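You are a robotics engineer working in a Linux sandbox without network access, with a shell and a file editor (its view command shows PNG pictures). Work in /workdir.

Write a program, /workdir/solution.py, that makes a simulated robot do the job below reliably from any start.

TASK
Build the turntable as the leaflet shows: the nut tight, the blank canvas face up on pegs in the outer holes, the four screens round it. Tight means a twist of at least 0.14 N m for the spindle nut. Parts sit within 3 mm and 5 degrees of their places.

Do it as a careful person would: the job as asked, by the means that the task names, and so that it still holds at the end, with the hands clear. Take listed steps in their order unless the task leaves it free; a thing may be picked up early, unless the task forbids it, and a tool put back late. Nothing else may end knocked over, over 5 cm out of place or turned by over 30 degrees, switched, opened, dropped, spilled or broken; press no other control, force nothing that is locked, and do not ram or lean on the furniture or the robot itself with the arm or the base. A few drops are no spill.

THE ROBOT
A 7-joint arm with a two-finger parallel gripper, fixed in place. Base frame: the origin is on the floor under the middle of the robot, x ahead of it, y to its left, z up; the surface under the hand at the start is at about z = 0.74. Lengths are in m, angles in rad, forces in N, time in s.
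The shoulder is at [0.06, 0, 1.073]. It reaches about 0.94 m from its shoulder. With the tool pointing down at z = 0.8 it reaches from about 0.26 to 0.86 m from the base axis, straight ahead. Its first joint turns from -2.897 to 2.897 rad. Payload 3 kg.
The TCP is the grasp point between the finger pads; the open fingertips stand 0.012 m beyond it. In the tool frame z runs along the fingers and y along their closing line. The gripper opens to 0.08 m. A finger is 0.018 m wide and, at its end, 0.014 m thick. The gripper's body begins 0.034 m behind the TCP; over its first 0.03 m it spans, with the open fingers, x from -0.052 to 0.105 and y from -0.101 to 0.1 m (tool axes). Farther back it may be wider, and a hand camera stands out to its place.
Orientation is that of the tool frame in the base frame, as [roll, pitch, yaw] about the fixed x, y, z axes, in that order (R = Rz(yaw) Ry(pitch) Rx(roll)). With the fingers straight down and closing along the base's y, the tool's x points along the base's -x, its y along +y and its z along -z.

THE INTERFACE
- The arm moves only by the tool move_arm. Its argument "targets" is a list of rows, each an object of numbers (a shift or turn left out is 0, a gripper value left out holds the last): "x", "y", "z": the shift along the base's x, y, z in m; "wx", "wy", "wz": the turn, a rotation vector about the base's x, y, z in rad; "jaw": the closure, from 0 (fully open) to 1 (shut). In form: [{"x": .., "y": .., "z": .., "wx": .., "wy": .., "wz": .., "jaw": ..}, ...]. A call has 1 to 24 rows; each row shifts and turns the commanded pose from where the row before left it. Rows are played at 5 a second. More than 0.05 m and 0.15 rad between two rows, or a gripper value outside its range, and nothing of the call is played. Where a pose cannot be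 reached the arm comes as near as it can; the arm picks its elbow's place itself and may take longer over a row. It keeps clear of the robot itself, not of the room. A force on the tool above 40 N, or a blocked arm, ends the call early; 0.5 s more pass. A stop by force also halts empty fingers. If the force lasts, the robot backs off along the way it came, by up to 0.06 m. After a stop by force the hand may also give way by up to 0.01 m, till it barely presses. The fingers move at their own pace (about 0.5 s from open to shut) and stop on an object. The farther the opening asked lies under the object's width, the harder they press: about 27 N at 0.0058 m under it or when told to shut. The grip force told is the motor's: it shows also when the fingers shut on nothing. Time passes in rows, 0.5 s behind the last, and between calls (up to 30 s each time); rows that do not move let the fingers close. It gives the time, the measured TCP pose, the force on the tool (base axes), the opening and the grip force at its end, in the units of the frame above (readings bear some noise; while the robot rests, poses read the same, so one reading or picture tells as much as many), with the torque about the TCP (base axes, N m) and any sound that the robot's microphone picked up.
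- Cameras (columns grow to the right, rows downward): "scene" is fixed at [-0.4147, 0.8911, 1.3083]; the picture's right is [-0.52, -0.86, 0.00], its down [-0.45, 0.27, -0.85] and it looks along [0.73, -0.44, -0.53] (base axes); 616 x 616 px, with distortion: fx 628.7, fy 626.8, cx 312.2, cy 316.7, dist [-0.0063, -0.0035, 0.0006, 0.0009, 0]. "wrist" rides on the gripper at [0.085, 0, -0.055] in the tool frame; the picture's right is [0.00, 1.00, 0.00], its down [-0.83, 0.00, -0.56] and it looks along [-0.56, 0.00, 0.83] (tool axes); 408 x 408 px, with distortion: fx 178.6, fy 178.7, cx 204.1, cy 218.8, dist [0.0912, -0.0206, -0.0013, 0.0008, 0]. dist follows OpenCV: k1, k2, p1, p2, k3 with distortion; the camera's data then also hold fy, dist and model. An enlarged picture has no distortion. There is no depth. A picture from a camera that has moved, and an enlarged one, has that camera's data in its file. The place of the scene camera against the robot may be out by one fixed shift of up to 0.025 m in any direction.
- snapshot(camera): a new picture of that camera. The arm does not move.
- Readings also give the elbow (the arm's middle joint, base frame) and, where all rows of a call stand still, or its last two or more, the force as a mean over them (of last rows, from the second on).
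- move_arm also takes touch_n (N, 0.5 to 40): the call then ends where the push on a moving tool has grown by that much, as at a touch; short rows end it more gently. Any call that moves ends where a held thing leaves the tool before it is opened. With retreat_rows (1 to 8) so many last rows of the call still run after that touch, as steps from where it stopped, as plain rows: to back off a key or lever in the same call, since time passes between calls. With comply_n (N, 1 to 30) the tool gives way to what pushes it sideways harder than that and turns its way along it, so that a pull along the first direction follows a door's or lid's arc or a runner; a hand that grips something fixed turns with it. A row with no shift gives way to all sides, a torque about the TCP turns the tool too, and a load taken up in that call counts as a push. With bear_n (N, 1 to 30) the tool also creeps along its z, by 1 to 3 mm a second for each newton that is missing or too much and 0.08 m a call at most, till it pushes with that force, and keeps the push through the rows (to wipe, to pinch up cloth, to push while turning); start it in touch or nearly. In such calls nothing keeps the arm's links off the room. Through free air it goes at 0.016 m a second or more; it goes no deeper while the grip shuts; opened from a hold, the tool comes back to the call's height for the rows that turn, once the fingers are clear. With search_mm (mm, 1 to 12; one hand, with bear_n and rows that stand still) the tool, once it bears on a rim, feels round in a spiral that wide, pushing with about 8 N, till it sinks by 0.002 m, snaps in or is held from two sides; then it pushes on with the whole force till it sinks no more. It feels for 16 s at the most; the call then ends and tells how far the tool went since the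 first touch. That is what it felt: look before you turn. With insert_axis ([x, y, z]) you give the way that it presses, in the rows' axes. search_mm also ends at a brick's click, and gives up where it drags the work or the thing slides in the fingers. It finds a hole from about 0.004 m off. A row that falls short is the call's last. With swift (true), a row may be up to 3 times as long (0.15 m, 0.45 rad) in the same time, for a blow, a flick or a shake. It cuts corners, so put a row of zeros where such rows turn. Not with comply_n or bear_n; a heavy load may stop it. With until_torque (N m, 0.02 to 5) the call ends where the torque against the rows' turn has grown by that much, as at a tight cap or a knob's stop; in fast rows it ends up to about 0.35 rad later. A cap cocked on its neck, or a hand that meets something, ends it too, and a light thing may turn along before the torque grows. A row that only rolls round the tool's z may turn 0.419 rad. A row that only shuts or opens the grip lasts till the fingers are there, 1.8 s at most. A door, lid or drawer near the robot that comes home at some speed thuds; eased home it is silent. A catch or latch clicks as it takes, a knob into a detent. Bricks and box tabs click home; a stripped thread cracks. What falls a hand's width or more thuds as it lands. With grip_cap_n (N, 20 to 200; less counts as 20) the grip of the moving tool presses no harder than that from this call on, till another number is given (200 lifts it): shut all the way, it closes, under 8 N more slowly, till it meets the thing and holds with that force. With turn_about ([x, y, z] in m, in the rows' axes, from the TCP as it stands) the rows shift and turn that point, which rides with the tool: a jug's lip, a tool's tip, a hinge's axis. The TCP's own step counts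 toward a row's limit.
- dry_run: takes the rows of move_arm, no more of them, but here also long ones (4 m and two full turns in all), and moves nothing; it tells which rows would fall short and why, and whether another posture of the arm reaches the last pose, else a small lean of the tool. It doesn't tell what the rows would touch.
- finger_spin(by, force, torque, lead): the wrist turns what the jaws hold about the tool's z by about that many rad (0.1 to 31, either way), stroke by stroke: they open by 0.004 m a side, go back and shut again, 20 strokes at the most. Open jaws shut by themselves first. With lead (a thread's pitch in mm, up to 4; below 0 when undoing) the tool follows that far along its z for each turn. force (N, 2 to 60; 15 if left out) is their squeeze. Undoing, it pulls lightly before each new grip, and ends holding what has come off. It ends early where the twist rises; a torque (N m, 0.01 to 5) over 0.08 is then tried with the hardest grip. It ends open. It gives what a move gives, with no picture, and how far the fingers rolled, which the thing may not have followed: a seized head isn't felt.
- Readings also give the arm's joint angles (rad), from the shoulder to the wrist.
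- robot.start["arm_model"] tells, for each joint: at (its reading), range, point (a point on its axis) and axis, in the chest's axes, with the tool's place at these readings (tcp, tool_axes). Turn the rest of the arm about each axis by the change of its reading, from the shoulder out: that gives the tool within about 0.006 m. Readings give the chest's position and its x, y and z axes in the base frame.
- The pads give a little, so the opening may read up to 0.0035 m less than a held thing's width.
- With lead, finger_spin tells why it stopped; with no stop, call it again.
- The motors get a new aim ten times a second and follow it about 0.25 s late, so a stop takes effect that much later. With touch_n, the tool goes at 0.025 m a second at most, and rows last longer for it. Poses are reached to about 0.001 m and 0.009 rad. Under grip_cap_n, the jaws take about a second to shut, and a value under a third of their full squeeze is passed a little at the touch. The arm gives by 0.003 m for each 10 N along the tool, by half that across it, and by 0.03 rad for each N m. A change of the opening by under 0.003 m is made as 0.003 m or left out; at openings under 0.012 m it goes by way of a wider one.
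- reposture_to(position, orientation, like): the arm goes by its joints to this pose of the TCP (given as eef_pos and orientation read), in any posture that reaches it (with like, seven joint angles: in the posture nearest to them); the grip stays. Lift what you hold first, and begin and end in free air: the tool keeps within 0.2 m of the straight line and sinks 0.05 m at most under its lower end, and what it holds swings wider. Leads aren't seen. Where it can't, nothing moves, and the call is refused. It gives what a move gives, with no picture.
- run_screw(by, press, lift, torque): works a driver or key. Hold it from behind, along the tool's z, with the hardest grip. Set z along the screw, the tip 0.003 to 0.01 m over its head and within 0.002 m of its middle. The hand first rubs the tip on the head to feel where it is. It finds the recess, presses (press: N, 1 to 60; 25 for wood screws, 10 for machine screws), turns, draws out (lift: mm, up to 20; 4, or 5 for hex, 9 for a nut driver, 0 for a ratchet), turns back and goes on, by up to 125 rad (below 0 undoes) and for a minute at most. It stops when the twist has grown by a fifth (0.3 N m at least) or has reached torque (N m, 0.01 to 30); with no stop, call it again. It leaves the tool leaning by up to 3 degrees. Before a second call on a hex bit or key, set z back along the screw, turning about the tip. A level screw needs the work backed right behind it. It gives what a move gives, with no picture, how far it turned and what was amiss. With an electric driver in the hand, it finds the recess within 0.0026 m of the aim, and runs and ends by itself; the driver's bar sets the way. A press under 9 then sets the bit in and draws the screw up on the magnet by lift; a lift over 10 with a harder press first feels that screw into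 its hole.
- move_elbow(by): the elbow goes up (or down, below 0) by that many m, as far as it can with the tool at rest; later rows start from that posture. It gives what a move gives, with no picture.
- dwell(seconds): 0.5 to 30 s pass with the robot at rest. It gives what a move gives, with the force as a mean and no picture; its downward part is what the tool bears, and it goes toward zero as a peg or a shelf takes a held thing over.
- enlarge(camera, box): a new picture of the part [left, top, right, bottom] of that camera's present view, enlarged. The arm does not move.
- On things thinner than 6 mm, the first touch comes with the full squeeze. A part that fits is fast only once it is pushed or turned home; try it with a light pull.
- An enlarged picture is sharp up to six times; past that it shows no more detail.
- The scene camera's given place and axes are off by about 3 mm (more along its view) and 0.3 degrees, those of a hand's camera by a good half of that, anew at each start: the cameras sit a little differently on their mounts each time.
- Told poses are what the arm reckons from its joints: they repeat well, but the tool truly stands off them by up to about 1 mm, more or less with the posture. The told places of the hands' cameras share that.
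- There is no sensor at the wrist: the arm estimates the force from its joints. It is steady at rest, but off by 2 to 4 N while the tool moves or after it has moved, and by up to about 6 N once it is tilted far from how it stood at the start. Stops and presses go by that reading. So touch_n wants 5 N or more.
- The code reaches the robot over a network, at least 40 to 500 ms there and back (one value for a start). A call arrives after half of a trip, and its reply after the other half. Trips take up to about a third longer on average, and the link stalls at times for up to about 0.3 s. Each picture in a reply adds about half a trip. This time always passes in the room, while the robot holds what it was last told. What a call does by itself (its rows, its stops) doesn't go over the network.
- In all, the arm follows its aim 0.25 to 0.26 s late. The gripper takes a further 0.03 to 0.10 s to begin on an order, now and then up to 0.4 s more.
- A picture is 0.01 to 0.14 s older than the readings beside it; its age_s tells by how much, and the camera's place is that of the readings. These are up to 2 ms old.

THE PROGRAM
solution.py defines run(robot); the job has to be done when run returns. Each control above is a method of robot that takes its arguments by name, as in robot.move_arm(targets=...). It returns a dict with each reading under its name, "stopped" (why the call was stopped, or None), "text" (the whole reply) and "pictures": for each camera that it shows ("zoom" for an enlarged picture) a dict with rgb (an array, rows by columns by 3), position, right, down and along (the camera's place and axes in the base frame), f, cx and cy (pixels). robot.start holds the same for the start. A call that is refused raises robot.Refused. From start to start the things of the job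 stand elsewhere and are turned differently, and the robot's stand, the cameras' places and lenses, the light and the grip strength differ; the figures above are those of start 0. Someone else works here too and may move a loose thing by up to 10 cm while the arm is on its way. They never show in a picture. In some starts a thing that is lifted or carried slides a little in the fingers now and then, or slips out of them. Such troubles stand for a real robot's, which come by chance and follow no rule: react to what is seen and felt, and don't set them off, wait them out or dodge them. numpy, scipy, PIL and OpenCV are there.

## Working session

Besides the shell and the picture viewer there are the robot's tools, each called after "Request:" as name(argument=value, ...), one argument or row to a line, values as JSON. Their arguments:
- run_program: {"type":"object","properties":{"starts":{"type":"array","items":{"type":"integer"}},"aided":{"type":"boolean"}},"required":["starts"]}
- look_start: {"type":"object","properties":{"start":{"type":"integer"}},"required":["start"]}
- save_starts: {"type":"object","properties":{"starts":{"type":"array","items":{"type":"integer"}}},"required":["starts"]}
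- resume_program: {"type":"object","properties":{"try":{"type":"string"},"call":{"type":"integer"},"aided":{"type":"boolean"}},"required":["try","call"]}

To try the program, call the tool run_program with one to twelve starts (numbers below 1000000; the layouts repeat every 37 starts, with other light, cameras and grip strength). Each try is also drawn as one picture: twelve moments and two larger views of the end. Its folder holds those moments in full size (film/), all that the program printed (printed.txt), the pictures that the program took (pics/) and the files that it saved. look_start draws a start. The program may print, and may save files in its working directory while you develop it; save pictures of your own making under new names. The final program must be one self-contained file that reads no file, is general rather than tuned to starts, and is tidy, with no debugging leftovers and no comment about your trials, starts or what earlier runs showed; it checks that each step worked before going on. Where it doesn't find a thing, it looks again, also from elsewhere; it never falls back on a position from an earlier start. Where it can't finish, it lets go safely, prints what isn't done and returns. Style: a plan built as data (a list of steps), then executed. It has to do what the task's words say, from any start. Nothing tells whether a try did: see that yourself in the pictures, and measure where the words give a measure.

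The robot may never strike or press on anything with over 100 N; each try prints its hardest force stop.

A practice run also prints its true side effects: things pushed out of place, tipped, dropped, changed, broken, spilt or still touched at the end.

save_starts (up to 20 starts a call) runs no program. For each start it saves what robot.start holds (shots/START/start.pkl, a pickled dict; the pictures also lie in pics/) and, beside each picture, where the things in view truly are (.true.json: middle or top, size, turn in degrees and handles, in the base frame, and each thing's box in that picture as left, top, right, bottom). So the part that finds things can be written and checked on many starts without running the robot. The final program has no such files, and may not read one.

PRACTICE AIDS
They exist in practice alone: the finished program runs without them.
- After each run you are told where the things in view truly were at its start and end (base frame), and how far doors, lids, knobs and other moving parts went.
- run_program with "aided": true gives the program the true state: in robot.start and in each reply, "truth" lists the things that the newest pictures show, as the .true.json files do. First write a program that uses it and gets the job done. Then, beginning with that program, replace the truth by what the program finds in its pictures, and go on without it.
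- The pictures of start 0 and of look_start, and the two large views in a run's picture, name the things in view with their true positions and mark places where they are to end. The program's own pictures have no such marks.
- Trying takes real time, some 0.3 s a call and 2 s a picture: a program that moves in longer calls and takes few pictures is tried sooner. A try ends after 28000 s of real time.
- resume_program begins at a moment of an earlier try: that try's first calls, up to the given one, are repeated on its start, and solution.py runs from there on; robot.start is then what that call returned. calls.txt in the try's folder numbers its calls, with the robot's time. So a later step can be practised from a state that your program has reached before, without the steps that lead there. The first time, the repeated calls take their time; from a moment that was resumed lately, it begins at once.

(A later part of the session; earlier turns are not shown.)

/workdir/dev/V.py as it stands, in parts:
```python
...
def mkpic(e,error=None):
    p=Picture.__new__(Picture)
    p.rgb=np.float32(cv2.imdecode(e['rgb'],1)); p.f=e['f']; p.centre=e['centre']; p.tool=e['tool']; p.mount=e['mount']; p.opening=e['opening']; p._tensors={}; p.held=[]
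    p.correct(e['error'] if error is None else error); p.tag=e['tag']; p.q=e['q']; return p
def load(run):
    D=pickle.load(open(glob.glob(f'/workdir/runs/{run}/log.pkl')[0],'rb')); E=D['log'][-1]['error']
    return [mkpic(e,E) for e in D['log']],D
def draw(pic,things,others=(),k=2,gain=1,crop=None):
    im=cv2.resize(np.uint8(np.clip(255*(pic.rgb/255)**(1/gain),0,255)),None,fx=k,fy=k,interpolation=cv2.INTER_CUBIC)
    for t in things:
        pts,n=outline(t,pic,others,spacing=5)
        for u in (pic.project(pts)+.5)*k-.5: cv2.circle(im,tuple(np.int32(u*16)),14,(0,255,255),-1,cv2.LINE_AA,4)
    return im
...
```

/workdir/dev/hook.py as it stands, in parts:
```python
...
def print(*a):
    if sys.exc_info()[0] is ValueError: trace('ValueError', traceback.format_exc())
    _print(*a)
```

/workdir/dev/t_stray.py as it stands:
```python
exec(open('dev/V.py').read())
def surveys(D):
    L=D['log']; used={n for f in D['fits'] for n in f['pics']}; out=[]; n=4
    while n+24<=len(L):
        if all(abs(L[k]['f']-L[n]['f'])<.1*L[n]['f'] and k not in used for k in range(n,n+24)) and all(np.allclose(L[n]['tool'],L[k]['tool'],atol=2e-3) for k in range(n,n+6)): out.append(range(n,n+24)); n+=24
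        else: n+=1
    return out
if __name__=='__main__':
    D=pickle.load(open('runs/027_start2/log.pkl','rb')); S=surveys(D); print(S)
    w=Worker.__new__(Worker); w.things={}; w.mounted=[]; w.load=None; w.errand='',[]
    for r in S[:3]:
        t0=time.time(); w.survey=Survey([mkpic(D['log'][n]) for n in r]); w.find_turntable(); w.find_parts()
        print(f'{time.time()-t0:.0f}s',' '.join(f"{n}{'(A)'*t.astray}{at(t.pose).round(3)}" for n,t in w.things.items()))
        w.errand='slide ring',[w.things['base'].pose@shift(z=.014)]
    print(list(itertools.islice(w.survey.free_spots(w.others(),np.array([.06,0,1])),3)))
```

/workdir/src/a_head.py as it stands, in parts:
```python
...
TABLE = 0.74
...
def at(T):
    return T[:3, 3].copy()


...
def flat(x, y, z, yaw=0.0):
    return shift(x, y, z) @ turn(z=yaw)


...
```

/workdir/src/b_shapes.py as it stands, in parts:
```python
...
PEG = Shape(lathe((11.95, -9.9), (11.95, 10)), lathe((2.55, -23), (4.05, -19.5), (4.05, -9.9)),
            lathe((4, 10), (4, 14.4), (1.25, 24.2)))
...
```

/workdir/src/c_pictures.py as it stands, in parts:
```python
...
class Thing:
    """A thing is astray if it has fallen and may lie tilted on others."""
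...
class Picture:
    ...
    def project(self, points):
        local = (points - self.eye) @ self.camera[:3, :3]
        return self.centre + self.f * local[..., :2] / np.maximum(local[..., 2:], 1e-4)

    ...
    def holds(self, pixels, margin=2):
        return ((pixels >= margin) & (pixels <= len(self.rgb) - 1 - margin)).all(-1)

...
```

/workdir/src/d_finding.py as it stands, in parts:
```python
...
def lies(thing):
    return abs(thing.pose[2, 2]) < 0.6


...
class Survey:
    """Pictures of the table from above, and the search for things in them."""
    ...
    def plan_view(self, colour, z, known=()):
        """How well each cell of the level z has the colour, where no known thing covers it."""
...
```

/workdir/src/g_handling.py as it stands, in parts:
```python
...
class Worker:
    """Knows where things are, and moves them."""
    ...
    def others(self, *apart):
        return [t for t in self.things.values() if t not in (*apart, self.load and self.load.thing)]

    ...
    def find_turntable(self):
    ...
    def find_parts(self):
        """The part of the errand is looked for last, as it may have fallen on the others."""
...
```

```bash
cd /workdir && cat > /tmp/t85.py <<'E'
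exec(open('dev/t_stray.py').read().split("if __name__")[0])
D=pickle.load(open('runs/033_start85/log.pkl','rb')); S=surveys(D); print(S)
w=Worker.__new__(Worker); w.things={}; w.mounted=[]; w.load=None; w.errand='',[]; w.left_at=np.zeros(3)
orig=Survey.settle
def settle(self,guesses,known):
    r=orig(self,guesses,known)
    if guesses[0].name=='peg 4': print('   ',round(r[0],3),at(r[1].pose).round(3),r[1].astray,lies(r[1]))
    return r
Survey.settle=settle
r=S[0]; w.survey=Survey([mkpic(D['log'][n]) for n in r]); w.find_turntable(); w.find_parts()
t=Thing('peg 4',PEG,flat(.32,.26,.763)); ims=[]
print([p in w.survey.shades for p in w.survey.shades], len(w.survey.shades))
for n in r:
    p=mkpic(D['log'][n])
    if any(p.holds(p.project(at(x.pose)[None]))[0] for x in (t,w.things['peg 4'])): ims.append(draw(p,[t,w.things['peg 4']],k=1))
v=w.survey.plan_view('black',TABLE+.02,w.others(w.things['peg 4'])); tb=w.survey.plan_view('table',TABLE)
ims.append(cv2.resize(np.uint8(np.dstack([v,tb*.6,w.survey.table*.5])*255)[::-1,::-1],(536,408)))
print(orig(w.survey,[t],w.others()))
cv2.imwrite('dev/m.png',np.hstack(ims)[...,::-1])
E
OMP_NUM_THREADS=1 python /tmp/t85.py | cut -c1-200; grep -B6 -A5 "passed its limit" runs/033_start83/trace.txt | cut -c1-220; sed -n '447,452p' runs/033_start83/calls.txt
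```

```text
[range(4, 28), range(44, 68), range(148, 172), range(178, 202), range(208, 232), range(237, 261)]
    0.183 [0.718 0.728 0.752] False True
    0.311 [0.599 0.632 0.752] False True
    0.333 [0.572 0.566 0.752] False True
[True, True, True, True, True, True, True, True, True, True, True, True, True, True, True] 15
(np.float64(0.5359382756787522), Thing(name='peg 4', shape=<__main__.Shape object at 0x7fb90aeed6d0>, pose=array([[ 1.    ,  0.    ,  0.    ,  0.3198],
       [-0.    ,  1.    ,  0.    ,  0.2605],
       [-0.    , -0.    ,  1.    ,  0.763 ],
       [ 0.    ,  0.    ,  0.    ,  1.    ]]), astray=False))
 835.7 c440 follow p156 by 1.0 off base 1.0 err 0.4
 843.4 c444 sight canvas p157 sh 0.81 d [-0.2 -0.3 -0.6] [0. 0. 0.] at [0.4975 0.395  0.7894] | true-est [ 0.5 -0.   0.1] tilt 0
 843.4 c444 sight canvas p157 sh 0.81 d [-0.2 -0.3 -0.6] [0. 0. 0.] at [0.4975 0.395  0.7894] | true-est [ 0.5 -0.   0.1] tilt 0
 845.8 c446 sight canvas p158 sh 0.77 d [ 0.1 -0.2 -0.5] [ 0.  0. -0.] at [0.4976 0.3948 0.7895] | true-est [ 0.4  0.2 -0. ] tilt 0
 845.8 c446 sight canvas p158 sh 0.77 d [ 0.1 -0.2 -0.5] [ 0.  0. -0.] at [0.4976 0.3948 0.7895] | true-est [ 0.4  0.2 -0. ] tilt 0
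 845.8 c446 sight canvas p158 sh 0.79 d [-0.1  0.1 -0.6] [0. 0. 0.] at [0.4975 0.3949 0.7894] | true-est [0.5 0.1 0.1] tilt 0
 857.6 c450     move_arm {'stopped': 'stopped in row 1: the force on the tool passed its limit at '} tcp [0.4434 0.3461 0.8411] F [-3.8, 1.3, -3.8] w 0.0122
 859.9 c451 take_canvas w 0.0122 F 32.6
 864.3 c454 see_load canvas p159 sh 0.84 d [-1.9  0.2 -5.3] [-0.   1.2 -0.1] at [0.5421 0.1477 0.893 ] | true-est [ 0.8 -1.5  0.1] tilt 21
 864.3 c455 follow p160 by 0.5 off base 1.5 err -0.1
 864.3 c455 aim yellow arm p160 sh 0.61 d [-0.4  0.2 -0. ] [-0.  -0.   0.1] at [0.5377 0.1471 0.78  ] | true-est [ 0.3 -1.1  0. ] tilt 0
 864.3 c455 aim yellow arm p160 sh 0.61 d [-0.4  0.2 -0. ] [-0.  -0.   0.1] at [0.5377 0.1471 0.78  ] | true-est [ 0.3 -1.1  0. ] tilt 0
447 849.4 s move_arm
448 851.6 s move_arm
449 856.5 s move_arm
450 857.6 s move_arm
451 859.9 s move_arm
452 862.9 s reposture_to
```

View /workdir/dev/m.png

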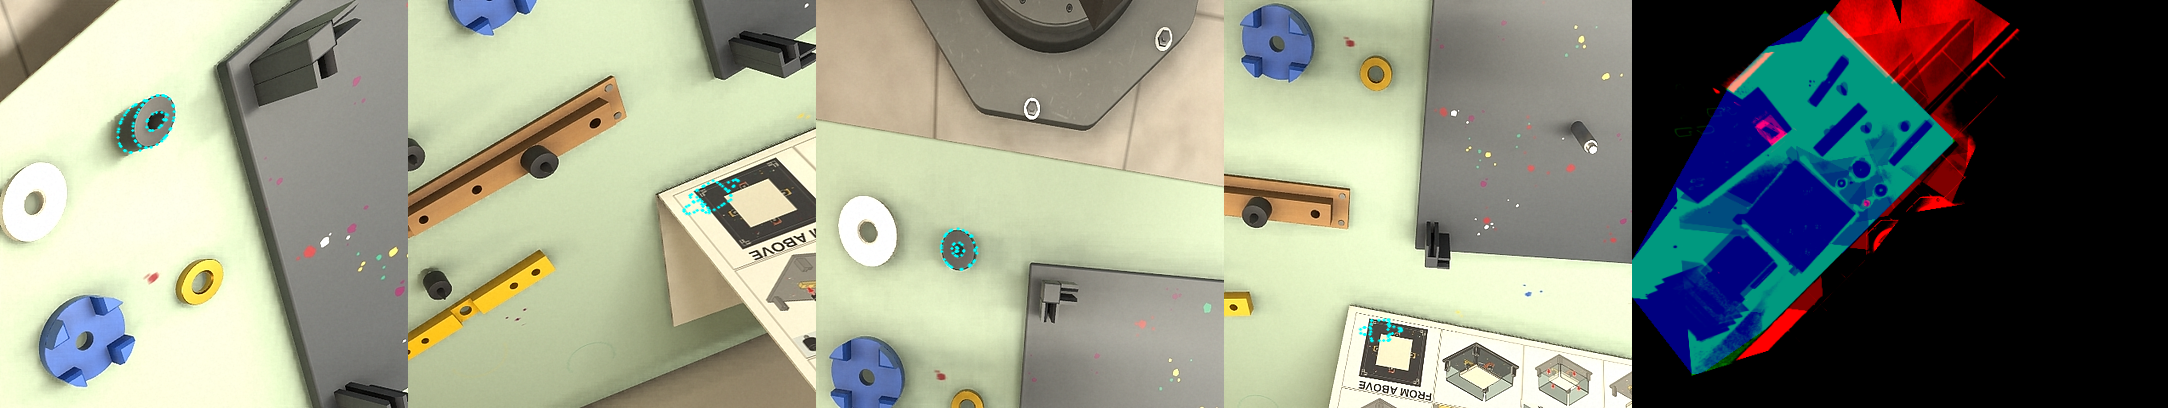

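```bash
cd /workdir && wc -l src/*.py && cat src/d_finding.py
```

```text
   97 src/a_head.py
  137 src/b_shapes.py
  183 src/c_pictures.py
  324 src/d_finding.py
  193 src/e_arm.py
  166 src/f_planning.py
  367 src/g_handling.py
  222 src/h_building.py
  145 src/i_canvas.py
   69 src/j_screens.py
   40 src/z_run.py
 1943 total


# ---------------------------------------------------------------- finding things

# Ranges of purpleness, warmth and brightness (logarithms), all counted from the table's.
COLOURS = {
    "table": ((-0.09, 0.06), (-0.15, 0.3), (-0.8, 0.5)),
    "white": ((0.07, 0.35), (-0.25, 0.15), (0.03, 3)),
    "paper": ((0.09, 0.35), (-0.15, 0.25), (-0.3, 3)),
    "glass": ((0.04, 0.2), (-0.4, 0.1), (-0.7, 0.0)),
    "grey": ((0.14, 0.45), (-0.3, 0.05), (-1.5, -0.25)),
    "black": ((0.05, 0.5), (-0.25, 0.3), (-5, -0.6)),
    "blue": ((0.1, 1.2), (-3, -0.5), (-3, 1)),
    "wood": ((-0.15, 0.35), (0.45, 1.15), (-2.5, 0.1)),
    "yellow": ((-4, -0.15), (0.7, 5), (-1.2, 1)),
    "brass": ((-3, -0.1), (0.3, 3), (-2, 1)),
    "orange": ((0.1, 0.9), (1.0, 3), (-2, 1)),
    "red": ((0.6, 3), (0.6, 3), (-3, 1)),
}
LYING = turn(y=np.pi / 2)


@dataclass(eq=False)
class Kind:
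    """What a thing looks like: period is the turn that leaves it looking the same, 0 if it is round."""
    shape: Shape
    colour: str
    period: float
    level: float
    foot: float = 0.0


KINDS = {
    "base": Kind(BASE, "grey", np.pi / 2, 14 * MM),
    "canvas": Kind(CANVAS, "white", np.pi / 2, 17 * MM, 50 * MM),
    "leaflet": Kind(LEAFLET, "paper", 2 * np.pi, 0.0),
    "holder": Kind(HOLDER, "wood", np.pi, 10 * MM),
    "rack": Kind(FULL_RACK, "glass", np.pi, 50 * MM, 6 * MM),
    "screen": Kind(SCREEN, "glass", np.pi, 50 * MM, 6 * MM),
    "yellow arm": Kind(YELLOW, "yellow", np.pi, 12 * MM),
    "orange arm": Kind(ORANGE, "orange", np.pi, 12 * MM),
    "hub": Kind(HUB, "blue", np.pi / 2, 14 * MM),
    "slide ring": Kind(RING, "white", 0, 10 * MM),
    "nut": Kind(NUT, "red", 0, 12 * MM),
    "collar": Kind(COLLAR, "brass", 0, 7 * MM),
    "peg": Kind(PEG, "black", 0, -3 * MM, 23 * MM),
}


def family(name):
    return name.rstrip(" 1234")


def kind_of(name):
    return KINDS[family(name)]


def lies(thing):
    return abs(thing.pose[2, 2]) < 0.6


def distance(thing, point):
    return np.linalg.norm(carry(thing.pose, thing.shape.skin) - point, axis=1).min()


def leeway(thing):
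    """How far a thing that rests on something may be off."""
    height, tilt = (3 * MM, 0.1) if thing.astray else (0.5 * MM, 0)
    return np.r_[5 * MM, 5 * MM, height, tilt, tilt, 0.1 * bool(kind_of(thing.name).period or lies(thing))]


def fit_resting(thing, pictures, spread, others, **options):
    """Fits a thing that keeps its height unless it is astray."""
    before = thing.pose
    share = fit(thing, pictures, spread, others, turn(z=yaw_of(before)), **options)
    if not thing.astray:
        thing.pose = moved_to(thing.pose, at(beneath(thing.pose, before)))
    return share


def resting_poses(kind, place, known):
    """The ways in which a thing may rest at a place."""
    if any(t.shape is BASE and np.abs(carry(inv(t.pose), at(place))[:2]).max() < 0.14 for t in known):
        place = shift(z=14 * MM) @ place
    if kind.shape is HUB:
        return [place @ turn(z=yaw) for yaw in np.arange(0, kind.period, 6 * DEG)]
    if kind.shape is not PEG:
        return [place]
    for holder in (t for t in known if t.shape is HOLDER):
        for hole in carry(holder.pose, HOLDER_HOLES):
            if np.linalg.norm((hole - at(place))[:2]) < 14 * MM:
                return [shift(*hole + 10 * MM * UP)]
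    return [place, *[place @ flat(0, 0, -11 * MM, yaw) @ LYING for yaw in np.arange(0, np.pi, np.pi / 10)]]


def propped(shape, pose, ground, steps):
    """The pose raised, and tilted in ever finer steps, to lie as low as the ground lets it."""
    points, middle = shape.skin[::1 + len(shape.skin) // 500], shape.skin.mean(0)
    for step in steps:
        pivot = shift(*carry(pose, middle))
        poses = [pivot @ turn(x, y) @ inv(pivot) @ pose for x, y in grid(*[np.arange(-3, 4) * step] * 2)]
        lifts = [(ground(skin) - skin[:, 2]).max() for skin in (carry(T, points) for T in poses)]
        pose = shift(z=min(lifts)) @ poses[np.argmin(lifts)]
    return pose


def fallen_poses(kind, place, ground):
    """The ways in which a thing may lie at a place after a fall."""
    poses = [] if kind.shape is PEG else [propped(kind.shape, pose, ground, np.array([12, 4, 1.3]) * DEG)
                                          for pose in resting_poses(kind, place, [])]
    if kind.shape in (PEG, RING, COLLAR):
        centred = shift(z=-kind.shape.corners[:, 2].mean())
        poses += [propped(kind.shape, place @ turn(z=yaw) @ LYING @ centred, ground, [0])
                  for yaw in np.arange(0, np.pi, np.pi / 10)]
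    return poses


def search_steps(thing, pictures, within, blur):
    pixel = min((np.linalg.norm(at(thing.pose) - p.eye) / p.f for p in pictures), default=1)
    return np.linspace(-within, within, 2 * min(int(np.ceil(within / (pixel * blur))), 20) + 1)


def snap(thing, pictures, others=(), within=6 * MM, turning=0.0, blur=2.0):
    """Moves the thing over the table to where its outline meets most edges."""
    steps, radius = search_steps(thing, pictures, within, blur), thing.shape.radius
    x, y, yaw = grid(steps, steps, search_steps(thing, pictures, turning * radius, blur) / radius).T
    moves, frame = np.c_[x, y, 0 * x, 0 * x, 0 * x, yaw], shift(*at(thing.pose))
    scores = scan(thing, pictures, moves, frame, others, blur)
    thing.pose = frame @ twist(moves[scores.argmax()]) @ inv(frame) @ thing.pose
    return scores.max()


def agreement(thing, picture):
    """How much of the thing's outline lies right on edges; a short outline counts for little."""
    points, normals = outline(thing, picture, spacing=2)
    if not len(points):
        return 0.0
    offsets, weights = edge_offsets(picture, points, normals, 3)
    return (weights * np.exp(-1.5 * offsets ** 2)).sum() / (len(points) + 200)


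def find_in_hand(thing, picture):
    """Moves a held thing to where it has slid between the pads; returns the share of edges that agree."""
    pads, expected, guesses = picture.tool @ shift(z=3 * MM), thing.pose, []
    moves = grid(search_steps(thing, [picture], 10 * MM, 3), (-0.4 * MM, 0, 0.4 * MM), np.arange(-3, 4) * MM, 0, 0, 0)

    def likelihood(pose):
        slide = untwist(inv(pads) @ pose @ inv(expected) @ pads)
        pinched = (np.abs(carry(inv(pads) @ pose, thing.shape.skin)[:, ::2]) < 12 * MM).all(1).any()
        return pinched * max(1 - 0.4 * abs(slide[4]) - 4 * np.linalg.norm(slide[:3]), 0)

    for depth, angle in grid(np.arange(-12, 25, 6) * MM, np.arange(-24, 25, 3) * DEG):
        guess = Thing(thing.name, thing.shape, pads @ shift(z=depth) @ turn(y=angle) @ inv(pads) @ expected)
        scores = scan(guess, [picture], moves, pads, blur=2.5)
        guess.pose = pads @ twist(moves[scores.argmax()]) @ inv(pads) @ guess.pose
        guesses.append((scores.max() * likelihood(guess.pose), guess))
    spread = np.array([20 * MM, MM, 20 * MM, 0.02, 0.3, 0.15 if thing.shape is HUB else 0.02])
    share = fit(thing, [picture], (0.3 * MM, MM, 0.3 * MM, 0.02, 0.002, 0.02), axes=pads, reaches=(3, 2, 2))
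    results = [(1.06 * agreement(thing, picture), share, thing.pose)]
    for _, guess in sorted(guesses, key=lambda entry: -entry[0])[:14]:
        share = fit(guess, [picture], spread, axes=pads, reaches=(6, 5, 4, 3, 2, 2))
        results.append((agreement(guess, picture) * likelihood(guess.pose), share, guess.pose))
    merit, share, thing.pose = max(results, key=lambda result: result[0])
    return share * (merit > 0)


def turn_cone_right(peg, pictures, others=()):
    """A peg's cone is black and its pin bright; turns it end for end if it was taken the other way."""
    ends = []
    for end in (1, -1):
        points = carry(peg.pose, grid((-1.5, 0, 1.5), (-1.5, 0, 1.5), (13 * end, 15 * end, 17 * end)) * MM)
        body = Thing("body", PEG_BODY, peg.pose)
        shades = [sample(p.rgb, p.project(points)[None])[0, p.sees(points, [body, *others]), 1]
                  / sample(p.rgb, p.project(carry(peg.pose, PEG_BODY.skin * 0.7))[None])[0, :, 1].mean() for p in pictures]
        ends.append(np.concatenate([*shades, [1.5] * 4]).mean())
    if ends[0] > ends[1]:
        peg.pose = peg.pose @ turn(x=np.pi)


def fill(mask, pixels, value=1):
    cv2.fillConvexPoly(mask, cv2.convexHull(np.int32(np.clip(pixels, -1e5, 1e5) * 16)), value, shift=4)


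class Survey:
    """Pictures of the table from above, and the search for things in them."""
    CELL, CORNER, SIZE = 3 * MM, np.array([-0.4, -0.8]), (480, 630)

    def __init__(self, pictures):
        mix = np.float32([(1, 1, 0), (-2, 0, 1), (1, -1, 0)])
        shades = [np.log(cv2.GaussianBlur(p.rgb, (0, 0), 0.8) + 3) @ mix for p in pictures]
        pixels = np.concatenate([cv2.blur(shade, (5, 5))[::8, ::8].reshape(-1, 3) for shade in shades])
        low, high = np.percentile(pixels[:, 0], (3, 13))
        table = np.median(pixels[(pixels[:, 0] > low) & (pixels[:, 0] < high)], axis=0)
        self.shades = {}
        for picture, shade in zip(pictures, shades):
            bare = (np.abs(shade[..., :2] - table[:2]) < (0.05, 0.2)).all(2)
            if bare.mean() > 0.03:
                self.shades[picture] = shade - np.float32([*table[:2], np.median(shade[bare, 2])])
        bare = cv2.morphologyEx(np.uint8(self.plan_view("table", TABLE) > 0.5), cv2.MORPH_OPEN, np.ones((7, 7)))
        if not bare.any():
            raise Trouble("the table is not in sight")
        self.table = np.zeros(self.SIZE, np.uint8)
        fill(self.table, cv2.findNonZero(bare))

    @staticmethod
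    def likeness(shade, colour):
        low, high = np.float32(COLOURS[colour]).T
        a, b, c = cv2.split(np.clip(np.minimum(shade - low, high - shade) * np.float32([25, 10, 7]) + 0.5, 0, 1))
        return a * b * c

    def plan_view(self, colour, z, known=()):
        """How well each cell of the level z has the colour, where no known thing covers it."""
        total = np.zeros((*self.SIZE, 2), np.float32)
        for picture, shade in self.shades.items():
            lens = np.array([(picture.f, 0, picture.centre[0]), (0, picture.f, picture.centre[1]), (0, 0, 1)])
            cells = np.transpose([(0, self.CELL, 0), (self.CELL, 0, 0), np.r_[self.CORNER, z] - picture.eye])
            free = np.ones(shade.shape[:2], np.float32)
            for thing in known:
                for solid in thing.shape.solids:
                    fill(free, picture.project(carry(thing.pose, solid)), 0)
            free = cv2.erode(free, np.ones((5, 5)))
            total += cv2.warpPerspective(cv2.blur(np.dstack([self.likeness(shade, colour) * free, free]), (3, 3)),
                                         lens @ picture.camera[:3, :3].T @ cells, self.SIZE[::-1],
                                         flags=cv2.INTER_LINEAR | cv2.WARP_INVERSE_MAP)
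        return total[..., 0] / np.maximum(total[..., 1], 0.8)

    def cells(self, points):
        return tuple(np.clip(np.int32((points[:, :2] - self.CORNER) / self.CELL + 0.5), 0, np.subtract(self.SIZE, 1)).T)

    def heights(self, things):
        """The height of the top of the things over each cell."""
        heights = np.full(self.SIZE, TABLE)
        solids = [carry(t.pose, solid) for t in things for solid in t.shape.solids]
        for solid in sorted(solids, key=lambda solid: solid[:, 2].max()):
            fill(heights, (solid[:, 1::-1] - self.CORNER[::-1]) / self.CELL, solid[:, 2].max())
        return heights

    def places(self, kind, known, rise=0.0):
        """The poses at which the kind's colour fills its footprint best, if it lies so much above the table."""
        view = self.plan_view(kind.colour, TABLE + rise + kind.foot + kind.level, known)
        half = int(kind.shape.radius / self.CELL) + 4
        yaws, scores = np.arange(0, kind.period or 1e-3, 5 * DEG), []
        if kind.shape is LEAFLET:
            yaws = np.arange(-135, 46, 5) * DEG
        for yaw in yaws:
            inside = np.zeros((2 * half + 1, 2 * half + 1), np.float32)
            fill(inside, carry(turn(z=yaw), kind.shape.corners)[:, 1::-1] / self.CELL + half)
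            around = cv2.dilate(inside, np.ones((7, 7))) - inside
            scores.append(cv2.filter2D(view, -1, inside / inside.sum() - 0.6 * around / around.sum()))
        best, poses = np.max(scores, axis=0) * self.table, []
        while len(poses) < 3 and best.max() > 0.08:
            i, j = np.unravel_index(best.argmax(), best.shape)
            yaw = yaws[np.argmax([score[i, j] for score in scores])]
            poses.append(flat(*self.CORNER + self.CELL * np.array([i, j]), TABLE + kind.foot, yaw))
            cv2.circle(best, (int(j), int(i)), max(6, half // 2), 0, -1)
        return poses

    def showing(self, thing):
        points = carry(thing.pose, thing.shape.skin[::7])
        return [p for p in self.shades if p.holds(p.project(points)).mean() > 0.1]

    def colour_share(self, thing, colour, others):
        """The share of the thing's visible skin that has the colour."""
        points, shares = carry(thing.pose, thing.shape.skin[::1 + len(thing.shape.skin) // 600]), [[0.0] * 10]
        for picture in self.showing(thing):
            likeness = self.likeness(sample(self.shades[picture], picture.project(points)[None]), colour)[0]
            shares.append(likeness[picture.sees(points, [thing, *others], hand=False)])
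        return np.concatenate(shares).mean()

    def settle(self, guesses, known):
        """The one of the guesses for a place that fits the pictures best, and how well it does."""
        kind, pictures = kind_of(guesses[0].name), self.showing(guesses[0])
        near = [t for t in known if distance(t, at(guesses[0].pose)) < 0.1]
        if kind.shape in (LEAFLET, FULL_RACK):
            snap(guesses[0], pictures, near, 40 * MM, 9 * DEG, blur=4)
        scores = [snap(thing, pictures, near, 9 * MM, 3 * DEG * (len(guesses) == 1)) for thing in guesses]
        results = []
        for k in np.argsort(scores)[::-1][:3]:
            thing = guesses[k]
            share = fit_resting(thing, pictures, leeway(thing), near, reaches=(4, 3, 2, 2))
            if kind.shape is PEG and lies(thing):
                turn_cone_right(thing, pictures, near)
            results.append((share * self.colour_share(thing, kind.colour, near) ** 0.5, thing))
        return max(results, key=lambda result: result[0])

    def find(self, name, known, seats=(), left_at=None):
        """The thing of that name, apart from the known ones, or None.

        With seats, it was on its way to one of them. It may then have fallen on top of other things,
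        most likely near the point where it left the hand.
        """
        def rank(result):
            merit, thing = result
            return merit * (max(0.9 - 1.5 * np.linalg.norm((at(thing.pose) - left_at)[:2]), 0.45) if thing.astray else 1)

        kind = kind_of(name)
        covering = [t for t in known if t.shape is not (HOLDER if kind.shape is PEG else BASE)]
        groups = [[Thing(name, kind.shape, pose) for pose in resting_poses(kind, place, known)]
                  for place in self.places(kind, covering)]
        if seats:
            heights = self.heights([t for t in known if t.shape is not SPINDLE])
            covering = [t for t in known if t.shape not in (BASE, SPINDLE, HOLDER, RING, HUB, YELLOW, ORANGE, COLLAR)]
            groups += [[Thing(name, kind.shape, seat)] for seat in seats]
            groups += [[Thing(name, kind.shape, pose, True)
                        for pose in fallen_poses(kind, place, lambda points: heights[self.cells(points)])]
                       for rise in (10 * MM, 30 * MM, 54 * MM) for place in self.places(kind, covering, rise)]
        results = [(merit, thing) for merit, thing in (self.settle(guesses, known) for guesses in groups) if not any(
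            t.shape is thing.shape and np.linalg.norm(at(t.pose) - at(thing.pose)) < 18 * MM for t in known)]
        merit, thing = max(results, key=rank, default=(0, None))
        return thing if merit > 0.15 else None

    def free_spots(self, things, shoulder):
        """Places on the table within easy reach, those with most room round them first."""
        free = self.table * (self.heights(things) == TABLE)
        room = np.minimum(cv2.distanceTransform(free, cv2.DIST_L2, 5) * self.CELL, 0.12).ravel()
        points = self.CORNER + self.CELL * grid(*map(np.arange, self.SIZE))
        radius = np.linalg.norm(points - shoulder[:2], axis=1)
        room *= (radius > 0.33) & (radius < 0.72)
        while room.max() > 0.035:
            yield points[room.argmax()]
            room[np.linalg.norm(points - points[room.argmax()], axis=1) < 0.06] = 0

    def on_table(self, points):
        return cv2.erode(self.table, np.ones((9, 9)))[self.cells(points)].all()
```

```bash
cd /workdir && cat src/a_head.py src/b_shapes.py src/c_pictures.py; cat /tmp/t85.py
```

```text
"""Builds the pouring turntable from its loose parts, guided by the wrist camera."""
import contextlib
import itertools
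from dataclasses import dataclass, replace

import cv2
import numpy as np
from scipy.spatial import ConvexHull, cKDTree
from scipy.spatial.transform import Rotation

MM = 0.001
DEG = np.pi / 180
TABLE = 0.74
UP = np.array([0.0, 0.0, 1.0])


class Trouble(Exception):
    """A step did not have the effect that it should have."""


# ---------------------------------------------------------------- poses (4 x 4 matrices)

def shift(x=0.0, y=0.0, z=0.0):
    T = np.eye(4)
    T[:3, 3] = x, y, z
    return T


def turn(x=0.0, y=0.0, z=0.0):
    T = np.eye(4)
    T[:3, :3] = cv2.Rodrigues(np.array([x, y, z], float))[0]
    return T


def from_axes(x, y, z, origin):
    T = shift(*origin)
    T[:3, :3] = Rotation.from_matrix(np.transpose([x, y, z])).as_matrix()
    return T


def twist(six):
    return shift(*six[:3]) @ turn(*six[3:])


def untwist(T):
    return np.r_[T[:3, 3], Rotation.from_matrix(T[:3, :3]).as_rotvec()]


def inv(T):
    out = np.eye(4)
    out[:3, :3] = T[:3, :3].T
    out[:3, 3] = -T[:3, :3].T @ T[:3, 3]
    return out


def carry(T, points):
    return np.asarray(points) @ T[:3, :3].T + T[:3, 3]


def at(T):
    return T[:3, 3].copy()


def moved_to(T, point):
    out = T.copy()
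    out[:3, 3] = point
    return out


def beneath(T, rest):
    """The pose rest, moved on its level to lie right under T."""
    return moved_to(rest, (T[0, 3], T[1, 3], rest[2, 3]))


def yaw_of(T):
    return np.arctan2(T[1, 0], T[0, 0])


def flat(x, y, z, yaw=0.0):
    return shift(x, y, z) @ turn(z=yaw)


def wrap(angle, period=2 * np.pi):
    return (angle + period / 2) % period - period / 2


def unit(v):
    return v / np.maximum(np.linalg.norm(v, axis=-1, keepdims=True), 1e-12)


def grid(*axes):
    return np.stack(np.meshgrid(*axes, indexing="ij"), -1).reshape(-1, len(axes))


def pointing_down(point, heading, lean=0.0):
    """The tool with its camera looking along heading; lean swings the fingers that way."""
    return flat(*point, heading) @ turn(y=np.pi - lean)


# ---------------------------------------------------------------- shapes (sizes in mm)

def box(x, y, z):
    return grid(x, y, z) * MM


def lathe(*profile, centre=(0, 0), sides=36):
    """A convex solid of revolution from (radius, height) pairs."""
    a = np.arange(sides) * 2 * np.pi / sides
    return np.array([(centre[0] + r * c, centre[1] + r * s, z)
                     for r, z in profile for c, s in zip(np.cos(a), np.sin(a))]) * MM


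def rim(radius, z, centre=(0, 0)):
    """The mouth of a hole, as a disc without thickness."""
    return lathe((radius, z - 0.01), (radius, z + 0.01), centre=centre)


def all_round(*solids):
    return [carry(turn(z=k * np.pi / 2), s) for k in range(4) for s in solids]


class Shape:
    """A union of convex solids, with points along its edges and over its skin.

    marks add edges without a body; telling picks the edge points that are worth looking for.
    """

    def __init__(self, *solids, marks=(), pitch=3 * MM, telling=lambda points: slice(None)):
        self.planes, self.balls, edges, skin = [], [], [], []
        for n, corners in enumerate([*solids, *marks]):
            hull = ConvexHull(corners)
            edges += self._edges(hull, pitch / 3)
            if n < len(solids):
                self.planes.append(np.unique(hull.equations.round(6), axis=0))
                middle = (corners.min(0) + corners.max(0)) / 2
                self.balls.append((middle, np.linalg.norm(corners - middle, axis=1).max()))
                skin += [self._fill(*corners[face], max(pitch, hull.area ** 0.5 / 40)) for face in hull.simplices]
        self.solids, self.corners = solids, np.concatenate(solids)
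        self.radius = np.linalg.norm(self.corners[:, :2], axis=1).max()
        edges = np.concatenate(edges, 1)
        self.points, self.runs, self.faces_a, self.faces_b = edges[:, telling(edges[0])]
        self.sharp = (self.faces_a * self.faces_b).sum(1) < np.cos(25 * DEG)
        skin = np.concatenate([self.points[self.sharp], *skin])
        self.skin = skin[np.unique(np.round(skin / pitch * 1.2), axis=0, return_index=True)[1]]

    @staticmethod
    def _edges(hull, pitch):
        found, normals = [], hull.equations[:, :3]
        for face, (corners, others) in enumerate(zip(hull.simplices, hull.neighbors)):
            for k, other in enumerate(others):
                if other > face and normals[face] @ normals[other] < 0.9999:
                    a, b = hull.points[np.delete(corners, k)]
                    count = int(np.ceil(np.linalg.norm(b - a) / pitch - 0.05))
                    points = a + np.outer((np.arange(count) + 0.5) / max(count, 1), b - a)
                    found.append(np.stack(np.broadcast_arrays(points, unit(b - a), normals[face], normals[other])))
        return found

    @staticmethod
    def _fill(a, b, c, pitch):
        steps = [np.linspace(0, 1, 2 + int(np.linalg.norm(end - a) / pitch)) for end in (b, c)]
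        s = grid(*steps)
        return a + s[s.sum(1) < 1.001] @ [b - a, c - a]

    def hides(self, points, eye, shrink=0.2 * MM):
        """Which of the points lie behind or inside the shape, seen from eye (shape's frame)."""
        hidden = np.zeros(len(points), bool)
        rays = eye - points
        for planes, (middle, radius) in zip(self.planes, self.balls):
            near = np.flatnonzero(~hidden & (np.linalg.norm(np.cross(unit(rays), middle - points), axis=1) < radius))
            height = points[near] @ planes[:, :3].T + planes[:, 3] + shrink
            rate = rays[near] @ planes[:, :3].T + 1e-12
            reach = -height / rate
            enter = np.where(rate < 0, reach, 0).max(1, initial=0)
            leave = np.where(rate > 0, reach, 1).min(1, initial=1)
            hidden[near] = enter < leave
        return hidden


def finger(side):
    """The pad, tip and shank of a shut finger as the camera sees them, in the tool's frame."""
    pad, tip = box((-8.8, 8.8), (0.05, 9.5), (-5.7, 9.45)), box((-8.8, 8.8), (9.5, 14.45), (-5.7, 9.5))
    shank = np.r_[box((-9, 9), (8, 15.5), (-5.7,)), box((-10.5, 10.5), (15, 26.5), (-23, -36))]
    return [solid * (1, side, 1) for solid in (pad, tip, shank)]


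def post():
    """A corner post of the base: its core and the flared walls of its two slots."""
    walls = [np.r_[box((106.2, 118.2), (back, slot), (14, 59.3)), box((106.2, 118.2), (back, mouth), (64,))]
             for back, slot, mouth in ((118.2, 122.25, 120.4), (130.15, 126.1, 128.05))]
    return [box((118.3, 129.9), (118.3, 129.9), (14, 63.8)), *walls, *[wall[:, [1, 0, 2]] for wall in walls]]


def lug():
    foot = [(12.5, 12.5), (26, 12.5), (12.5, 26), (20.3, 20.3)]
    top = [(14.5, 14.5), (25, 14.5), (14.5, 25), (20.3, 20.3)]
    return np.array([(*p, z) for ring, z in ((foot, 14), (foot, 28), (top, 32)) for p in ring]) * MM


def bar(notch):
    """An arm of the cross, with the heights between which its middle is solid."""
    halves = [box(ends, (-11.9, 11.9), (0, 14)) for ends in ((-97, -12.5), (12.5, 97))]
    holes = [rim(4.35, 14, (x, 0)) for x in (-80, -55, 55, 80)]
    return Shape(*halves, box((-12.5, 12.5), (-11.9, 11.9), notch), marks=[*holes, rim(6.55, notch[1])])


def pinched_canvas(thickness):
    """The canvas gets thinner in a grip, and is seen edge-on: only its corners tell where it is."""
    return Shape(box((-75, 75), (-75, 75), 8.5 + np.array([-0.5, 0.5]) * thickness / MM),
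                 telling=lambda points: (np.abs(points[:, :2]) > 65 * MM).all(1))


FINGERS = {side: Shape(*finger(side)) for side in (-1, 1)}
PALM = Shape(box((-32, 32), (-102, 102), (-125, -34)), pitch=20 * MM)
SPINDLE = Shape(lathe((6, 14), (6, 61.5), (5.1, 64)), lathe((4, 64), (4, 69.5), (3, 72)))
BASE = Shape(box((-140, 140), (-140, 140), (1, 13)), *all_round(*post()))
RING = Shape(lathe((20.9, 0), (20.9, 12)), marks=[rim(7.6, 12)])
HUB = Shape(lathe((28.9, 0), (28.9, 14)), *all_round(lug()), marks=[rim(6.4, 14)])
YELLOW, ORANGE = bar((0, 7)), bar((7, 14))
COLLAR = Shape(lathe((13.8, 0), (13.8, 9)), marks=[rim(7.5, 9)])
NUT = Shape(lathe((14.5, 4.6), (14.5, 14.2)), lathe((8, 0), (8, 4.6)), marks=[rim(4.15, 15)])
PEG = Shape(lathe((11.95, -9.9), (11.95, 10)), lathe((2.55, -23), (4.05, -19.5), (4.05, -9.9)),
            lathe((4, 10), (4, 14.4), (1.25, 24.2)))
PEG_BODY = Shape(lathe((11.95, -9.9), (11.95, 10)))
CANVAS_THICK = 17 * MM
CANVAS = Shape(box((-75, 75), (-75, 75), (0, 17)))
SCREEN = Shape(np.r_[box((-116, 116), (-1.575, 1.575), (0,)), box((-112.7, 112.7), (-1.575, 1.575), (105,))])
HOLDER = Shape(box((-111, 111), (-21, 21), (0, 4)), box((-97, 97), (-12, 12), (4, 22)))
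HOLDER_HOLES = grid((-81, -27, 27, 81), (0,), (22,)) * MM
STAND = Shape(box((-65, 65), (-35, 35), (-50, 0)), pitch=6 * MM)
RACK_SLOTS = [shift(y=y * MM) for y in (-48, -16, 16, 48)]
FULL_RACK = Shape(*[carry(slot, SCREEN.corners) for slot in RACK_SLOTS], pitch=6 * MM)
RACK = Shape(*[carry(slot, box((-60, 60), wall, (0, 30))) for slot in RACK_SLOTS for wall in ((-8, -2), (2, 8))],
             box((-73.6, 73.6), (-62, 62), (-6, 0)), pitch=6 * MM)
LEAFLET = Shape(np.r_[box((-200, 200), (0, 180), (0,)), box((-200, 200), (150,), (260,))], pitch=9 * MM)


# ---------------------------------------------------------------- pictures and fits

@dataclass(eq=False)
class Thing:
    """A thing is astray if it has fallen and may lie tilted on others."""
    name: str
    shape: Shape
    pose: np.ndarray
    astray: bool = False


def camera_pose(data):
    return from_axes(data["right"], data["down"], data["along"], data["position"])


class Picture:
    """An undistorted wrist picture with the tool's pose and the camera's mounting error."""

    def __init__(self, data, tool, mount, opening, error):
        self.rgb = np.float32(data["rgb"])
        self.f, self.centre = data["f"], np.array([data["cx"], data["cy"]]) - 0.5
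        self.tool, self.mount, self.opening = tool, mount, opening
        self.correct(error)
        self.held, self._tensors = [], {}

    def correct(self, error):
        self.camera = self.tool @ error @ self.mount
        self.eye = at(self.camera)

    def hand(self):
        fingers = [Thing("finger", shape, self.tool @ shift(y=side * self.opening / 2)) for side, shape in FINGERS.items()]
        return [Thing("palm", PALM, self.tool), *fingers]

    def project(self, points):
        local = (points - self.eye) @ self.camera[:3, :3]
        return self.centre + self.f * local[..., :2] / np.maximum(local[..., 2:], 1e-4)

    def on_level(self, pixels, z):
        rays = np.c_[(pixels - self.centre) / self.f, np.ones(len(pixels))] @ self.camera[:3, :3].T
        return self.eye + rays * ((z - self.eye[2]) / np.minimum(rays[:, 2:], -1e-3))

    def holds(self, pixels, margin=2):
        return ((pixels >= margin) & (pixels <= len(self.rgb) - 1 - margin)).all(-1)

    def sees(self, points, things=(), hand=True):
        seen = self.holds(self.project(points))
        for thing in [*self.hand() * hand, *self.held, *things]:
            back, left = inv(thing.pose), np.flatnonzero(seen)
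            seen[left] = ~thing.shape.hides(carry(back, points[left]), carry(back, self.eye))
        return seen

    def motion(self, points, frame):
        """Pixels moved by the points for a small shift and turn along the axes of frame."""
        axes = frame[:3, :3].T
        ways = np.concatenate([np.broadcast_to(axes, (len(points), 3, 3)),
                               np.cross(axes, (points - at(frame))[:, None])], 1)
        return (self.project(points[:, None] + 1e-5 * ways) - self.project(points)[:, None]) / 1e-5

    def tensor(self, blur):
        """Edge strength by direction (cosine and sine of twice its angle), 1 for a clear edge."""
        if blur not in self._tensors:
            smooth = cv2.GaussianBlur(self.rgb, (0, 0), 1.0)
            gx, gy = (cv2.Sobel(smooth, -1, *d, scale=1 / 8) for d in ((1, 0), (0, 1)))
            parts = np.dstack([(gx * gx - gy * gy).sum(2), 2 * (gx * gy).sum(2), (gx * gx + gy * gy).sum(2)])
            floor = 8 * np.percentile(parts[..., 2], 40) + 1.0
            local = cv2.GaussianBlur(parts[..., 2], (0, 0), 1.5)
            strength = parts[..., :2] / (0.6 * parts[..., 2] + 0.4 * local + floor)[..., None]
            self._tensors[blur] = cv2.GaussianBlur(strength, (0, 0), blur) * max(1, blur / 1.6)
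        return self._tensors[blur]


def sample(image, pixels):
    pixels = np.float32(pixels)
    return cv2.remap(image, pixels[..., 0], pixels[..., 1], cv2.INTER_LINEAR, borderMode=cv2.BORDER_REPLICATE)


def outline(thing, picture, others=(), spacing=4, hand=True):
    """The visible edge points of a thing, and the edges' normals in the picture."""
    shape = thing.shape
    to_eye = unit(carry(inv(thing.pose), picture.eye) - shape.points)
    front_a, front_b = ((to_eye * faces).sum(1) > np.sin(DEG) for faces in (shape.faces_a, shape.faces_b))
    index = np.flatnonzero((front_a != front_b) | (front_a & shape.sharp))
    points = carry(thing.pose, shape.points[index])
    pixels = picture.project(points)
    along = unit(picture.project(carry(thing.pose, shape.points[index] + 1e-4 * shape.runs[index])) - pixels)
    keep = np.flatnonzero(picture.holds(pixels))
    keep = keep[picture.sees(points[keep], [thing, *others], hand)]
    cells = np.c_[pixels[keep] // spacing, np.abs(along[keep, 0]) > 0.7]
    keep = keep[np.unique(cells, axis=0, return_index=True)[1]]
    return points[keep], along[keep, ::-1] * (1, -1)


def edge_offsets(picture, points, normals, reach):
    """How far along its normal the nearest clear edge lies from each point, and its weight."""
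    steps = np.arange(-reach - 2, reach + 2.1, 0.5)
    lines = picture.project(points)[:, None] + steps[:, None] * normals[:, None]
    aside = (normals[:, ::-1] * (1, -1))[:, None]
    profile = sum(sample(picture.rgb, lines + k * aside) for k in (-1.5, -0.5, 0.5, 1.5)) / 4
    profile = cv2.GaussianBlur(profile, (9, 1), 1.4)
    slope = np.linalg.norm(profile[:, 2:] - profile[:, :-2], axis=2)
    steps, before, middle, after = steps[2:-2], slope[:, :-2], slope[:, 1:-1], slope[:, 2:]
    clear = middle ** 2 / (middle ** 2 + (2.5 * np.percentile(slope, 30) + 1) ** 2)
    merit = (middle >= before) * (middle > after) * clear * middle ** 0.5 * np.exp(-(steps / reach) ** 2)
    best = np.arange(len(points)), merit.argmax(1)
    bend = np.minimum(before[best] - 2 * middle[best] + after[best], -1e-6)
    offsets = steps[best[1]] + 0.25 * np.clip((before[best] - after[best]) / bend, -2, 2)
    return offsets, clear[best] ** 2 * (merit[best] > 0)


def measure(thing, picture, frame, reach, others=(), hand=True):
    """Equations that tie a small move of the thing to the edges near its outline."""
    points, normals = outline(thing, picture, others, hand=hand)
    if not len(points):
        return []
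    rows = (picture.motion(points, frame) * normals[:, None]).sum(2)
    return [(rows, *edge_offsets(picture, points, normals, reach))]


def scan(thing, pictures, moves, frame, others=(), blur=2.0, hand=True):
    """The share of the outline that lies on edges, for each small move (six numbers in frame)."""
    total, count = np.zeros(len(moves)), 0
    for picture in pictures:
        points, normals = outline(thing, picture, others, 4 + 2 * blur, hand)
        if len(points):
            pixels = picture.project(points) + np.tensordot(moves, picture.motion(points, frame), (1, 1))
            doubled = np.c_[normals[:, 0] ** 2 - normals[:, 1] ** 2, 2 * normals[:, 0] * normals[:, 1]]
            total += ((sample(picture.tensor(blur), pixels) * doubled).sum(2) * picture.holds(pixels, 0)).sum(1)
            count += len(points)
    return total / max(count, 1)


def solve(rows, offsets, weights, spread, strayed, tolerance):
    """A robust least-squares step, held back by the expected spread of each unknown."""
    step = np.zeros(len(spread))
    for scale in (2.0, 1.4, 1.0, 1.0):
        agree = weights / (1 + ((offsets - rows @ step) / (scale * tolerance)) ** 2) ** 2
        scaled = rows * spread
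        normal = scaled.T @ (scaled * agree[:, None]) / 4 + np.eye(len(spread))
        step = spread * np.linalg.solve(normal, scaled.T @ (agree * offsets) / 4 - strayed / spread)
    return step


def fit(thing, pictures, spread, others=(), axes=None, reaches=(6, 4, 3, 2, 2)):
    """Moves the thing onto its edges in the pictures; returns the share of them that agree.

    spread tells how far it may be off along and about the axes (those of the base by default).
    """
    spread, strayed, share = np.maximum(spread, 1e-7), np.zeros(6), 0.0
    for reach in reaches:
        frame = moved_to(np.eye(4) if axes is None else axes, at(thing.pose))
        found = sum((measure(thing, picture, frame, reach, others) for picture in pictures), [])
        if not found:
            return 0.0
        rows, offsets, weights = map(np.concatenate, zip(*found))
        step = solve(rows, offsets, weights, spread, strayed, reach / 2)
        strayed += step
        thing.pose = frame @ twist(step) @ inv(frame) @ thing.pose
        share = np.mean(weights * (np.abs(offsets - rows @ step) < 1.5))
    return share


def camera_error(pictures):
    """The camera's mounting error in the tool's frame, from pictures of the fingers."""
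    for picture in pictures:
        picture.correct(np.eye(4))
    frame, spread = shift(z=3 * MM), np.r_[[2 * MM] * 3, [0.002] * 3]
    moves = np.c_[grid(*[np.arange(-6, 6.1, 0.6) * MM] * 3), np.zeros((21 ** 3, 3))]
    scores = sum(scan(finger, [p], moves, p.tool, blur=3, hand=False) for p in pictures for finger in p.hand()[1:])
    strayed, steps = np.zeros(6), moves[scores.argmax()]
    hand = np.eye(4)
    for reach in (8, 6, 4, 3, 2, 2):
        strayed += steps
        hand = frame @ twist(steps) @ inv(frame) @ hand
        found = []
        for picture in pictures:
            picture.correct(inv(hand))
            for finger in picture.hand()[1:]:
                found += measure(finger, picture, picture.tool @ frame, reach, hand=False)
        rows, offsets, weights = map(np.concatenate, zip(*found))
        steps = solve(rows, offsets, weights, spread, strayed, reach / 2)
    return inv(hand), np.mean(weights * (np.abs(offsets) < 1.5))
exec(open('dev/t_stray.py').read().split("if __name__")[0])
D=pickle.load(open('runs/033_start85/log.pkl','rb')); S=surveys(D); print(S)
w=Worker.__new__(Worker); w.things={}; w.mounted=[]; w.load=None; w.errand='',[]; w.left_at=np.zeros(3)
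orig=Survey.settle
def settle(self,guesses,known):
    r=orig(self,guesses,known)
    if guesses[0].name=='peg 4': print('   ',round(r[0],3),at(r[1].pose).round(3),r[1].astray,lies(r[1]))
    return r
Survey.settle=settle
r=S[0]; w.survey=Survey([mkpic(D['log'][n]) for n in r]); w.find_turntable(); w.find_parts()
t=Thing('peg 4',PEG,flat(.32,.26,.763)); ims=[]
print([p in w.survey.shades for p in w.survey.shades], len(w.survey.shades))
for n in r:
    p=mkpic(D['log'][n])
    if any(p.holds(p.project(at(x.pose)[None]))[0] for x in (t,w.things['peg 4'])): ims.append(draw(p,[t,w.things['peg 4']],k=1))
v=w.survey.plan_view('black',TABLE+.02,w.others(w.things['peg 4'])); tb=w.survey.plan_view('table',TABLE)
ims.append(cv2.resize(np.uint8(np.dstack([v,tb*.6,w.survey.table*.5])*255)[::-1,::-1],(536,408)))
print(orig(w.survey,[t],w.others()))
cv2.imwrite('dev/m.png',np.hstack(ims)[...,::-1])
```

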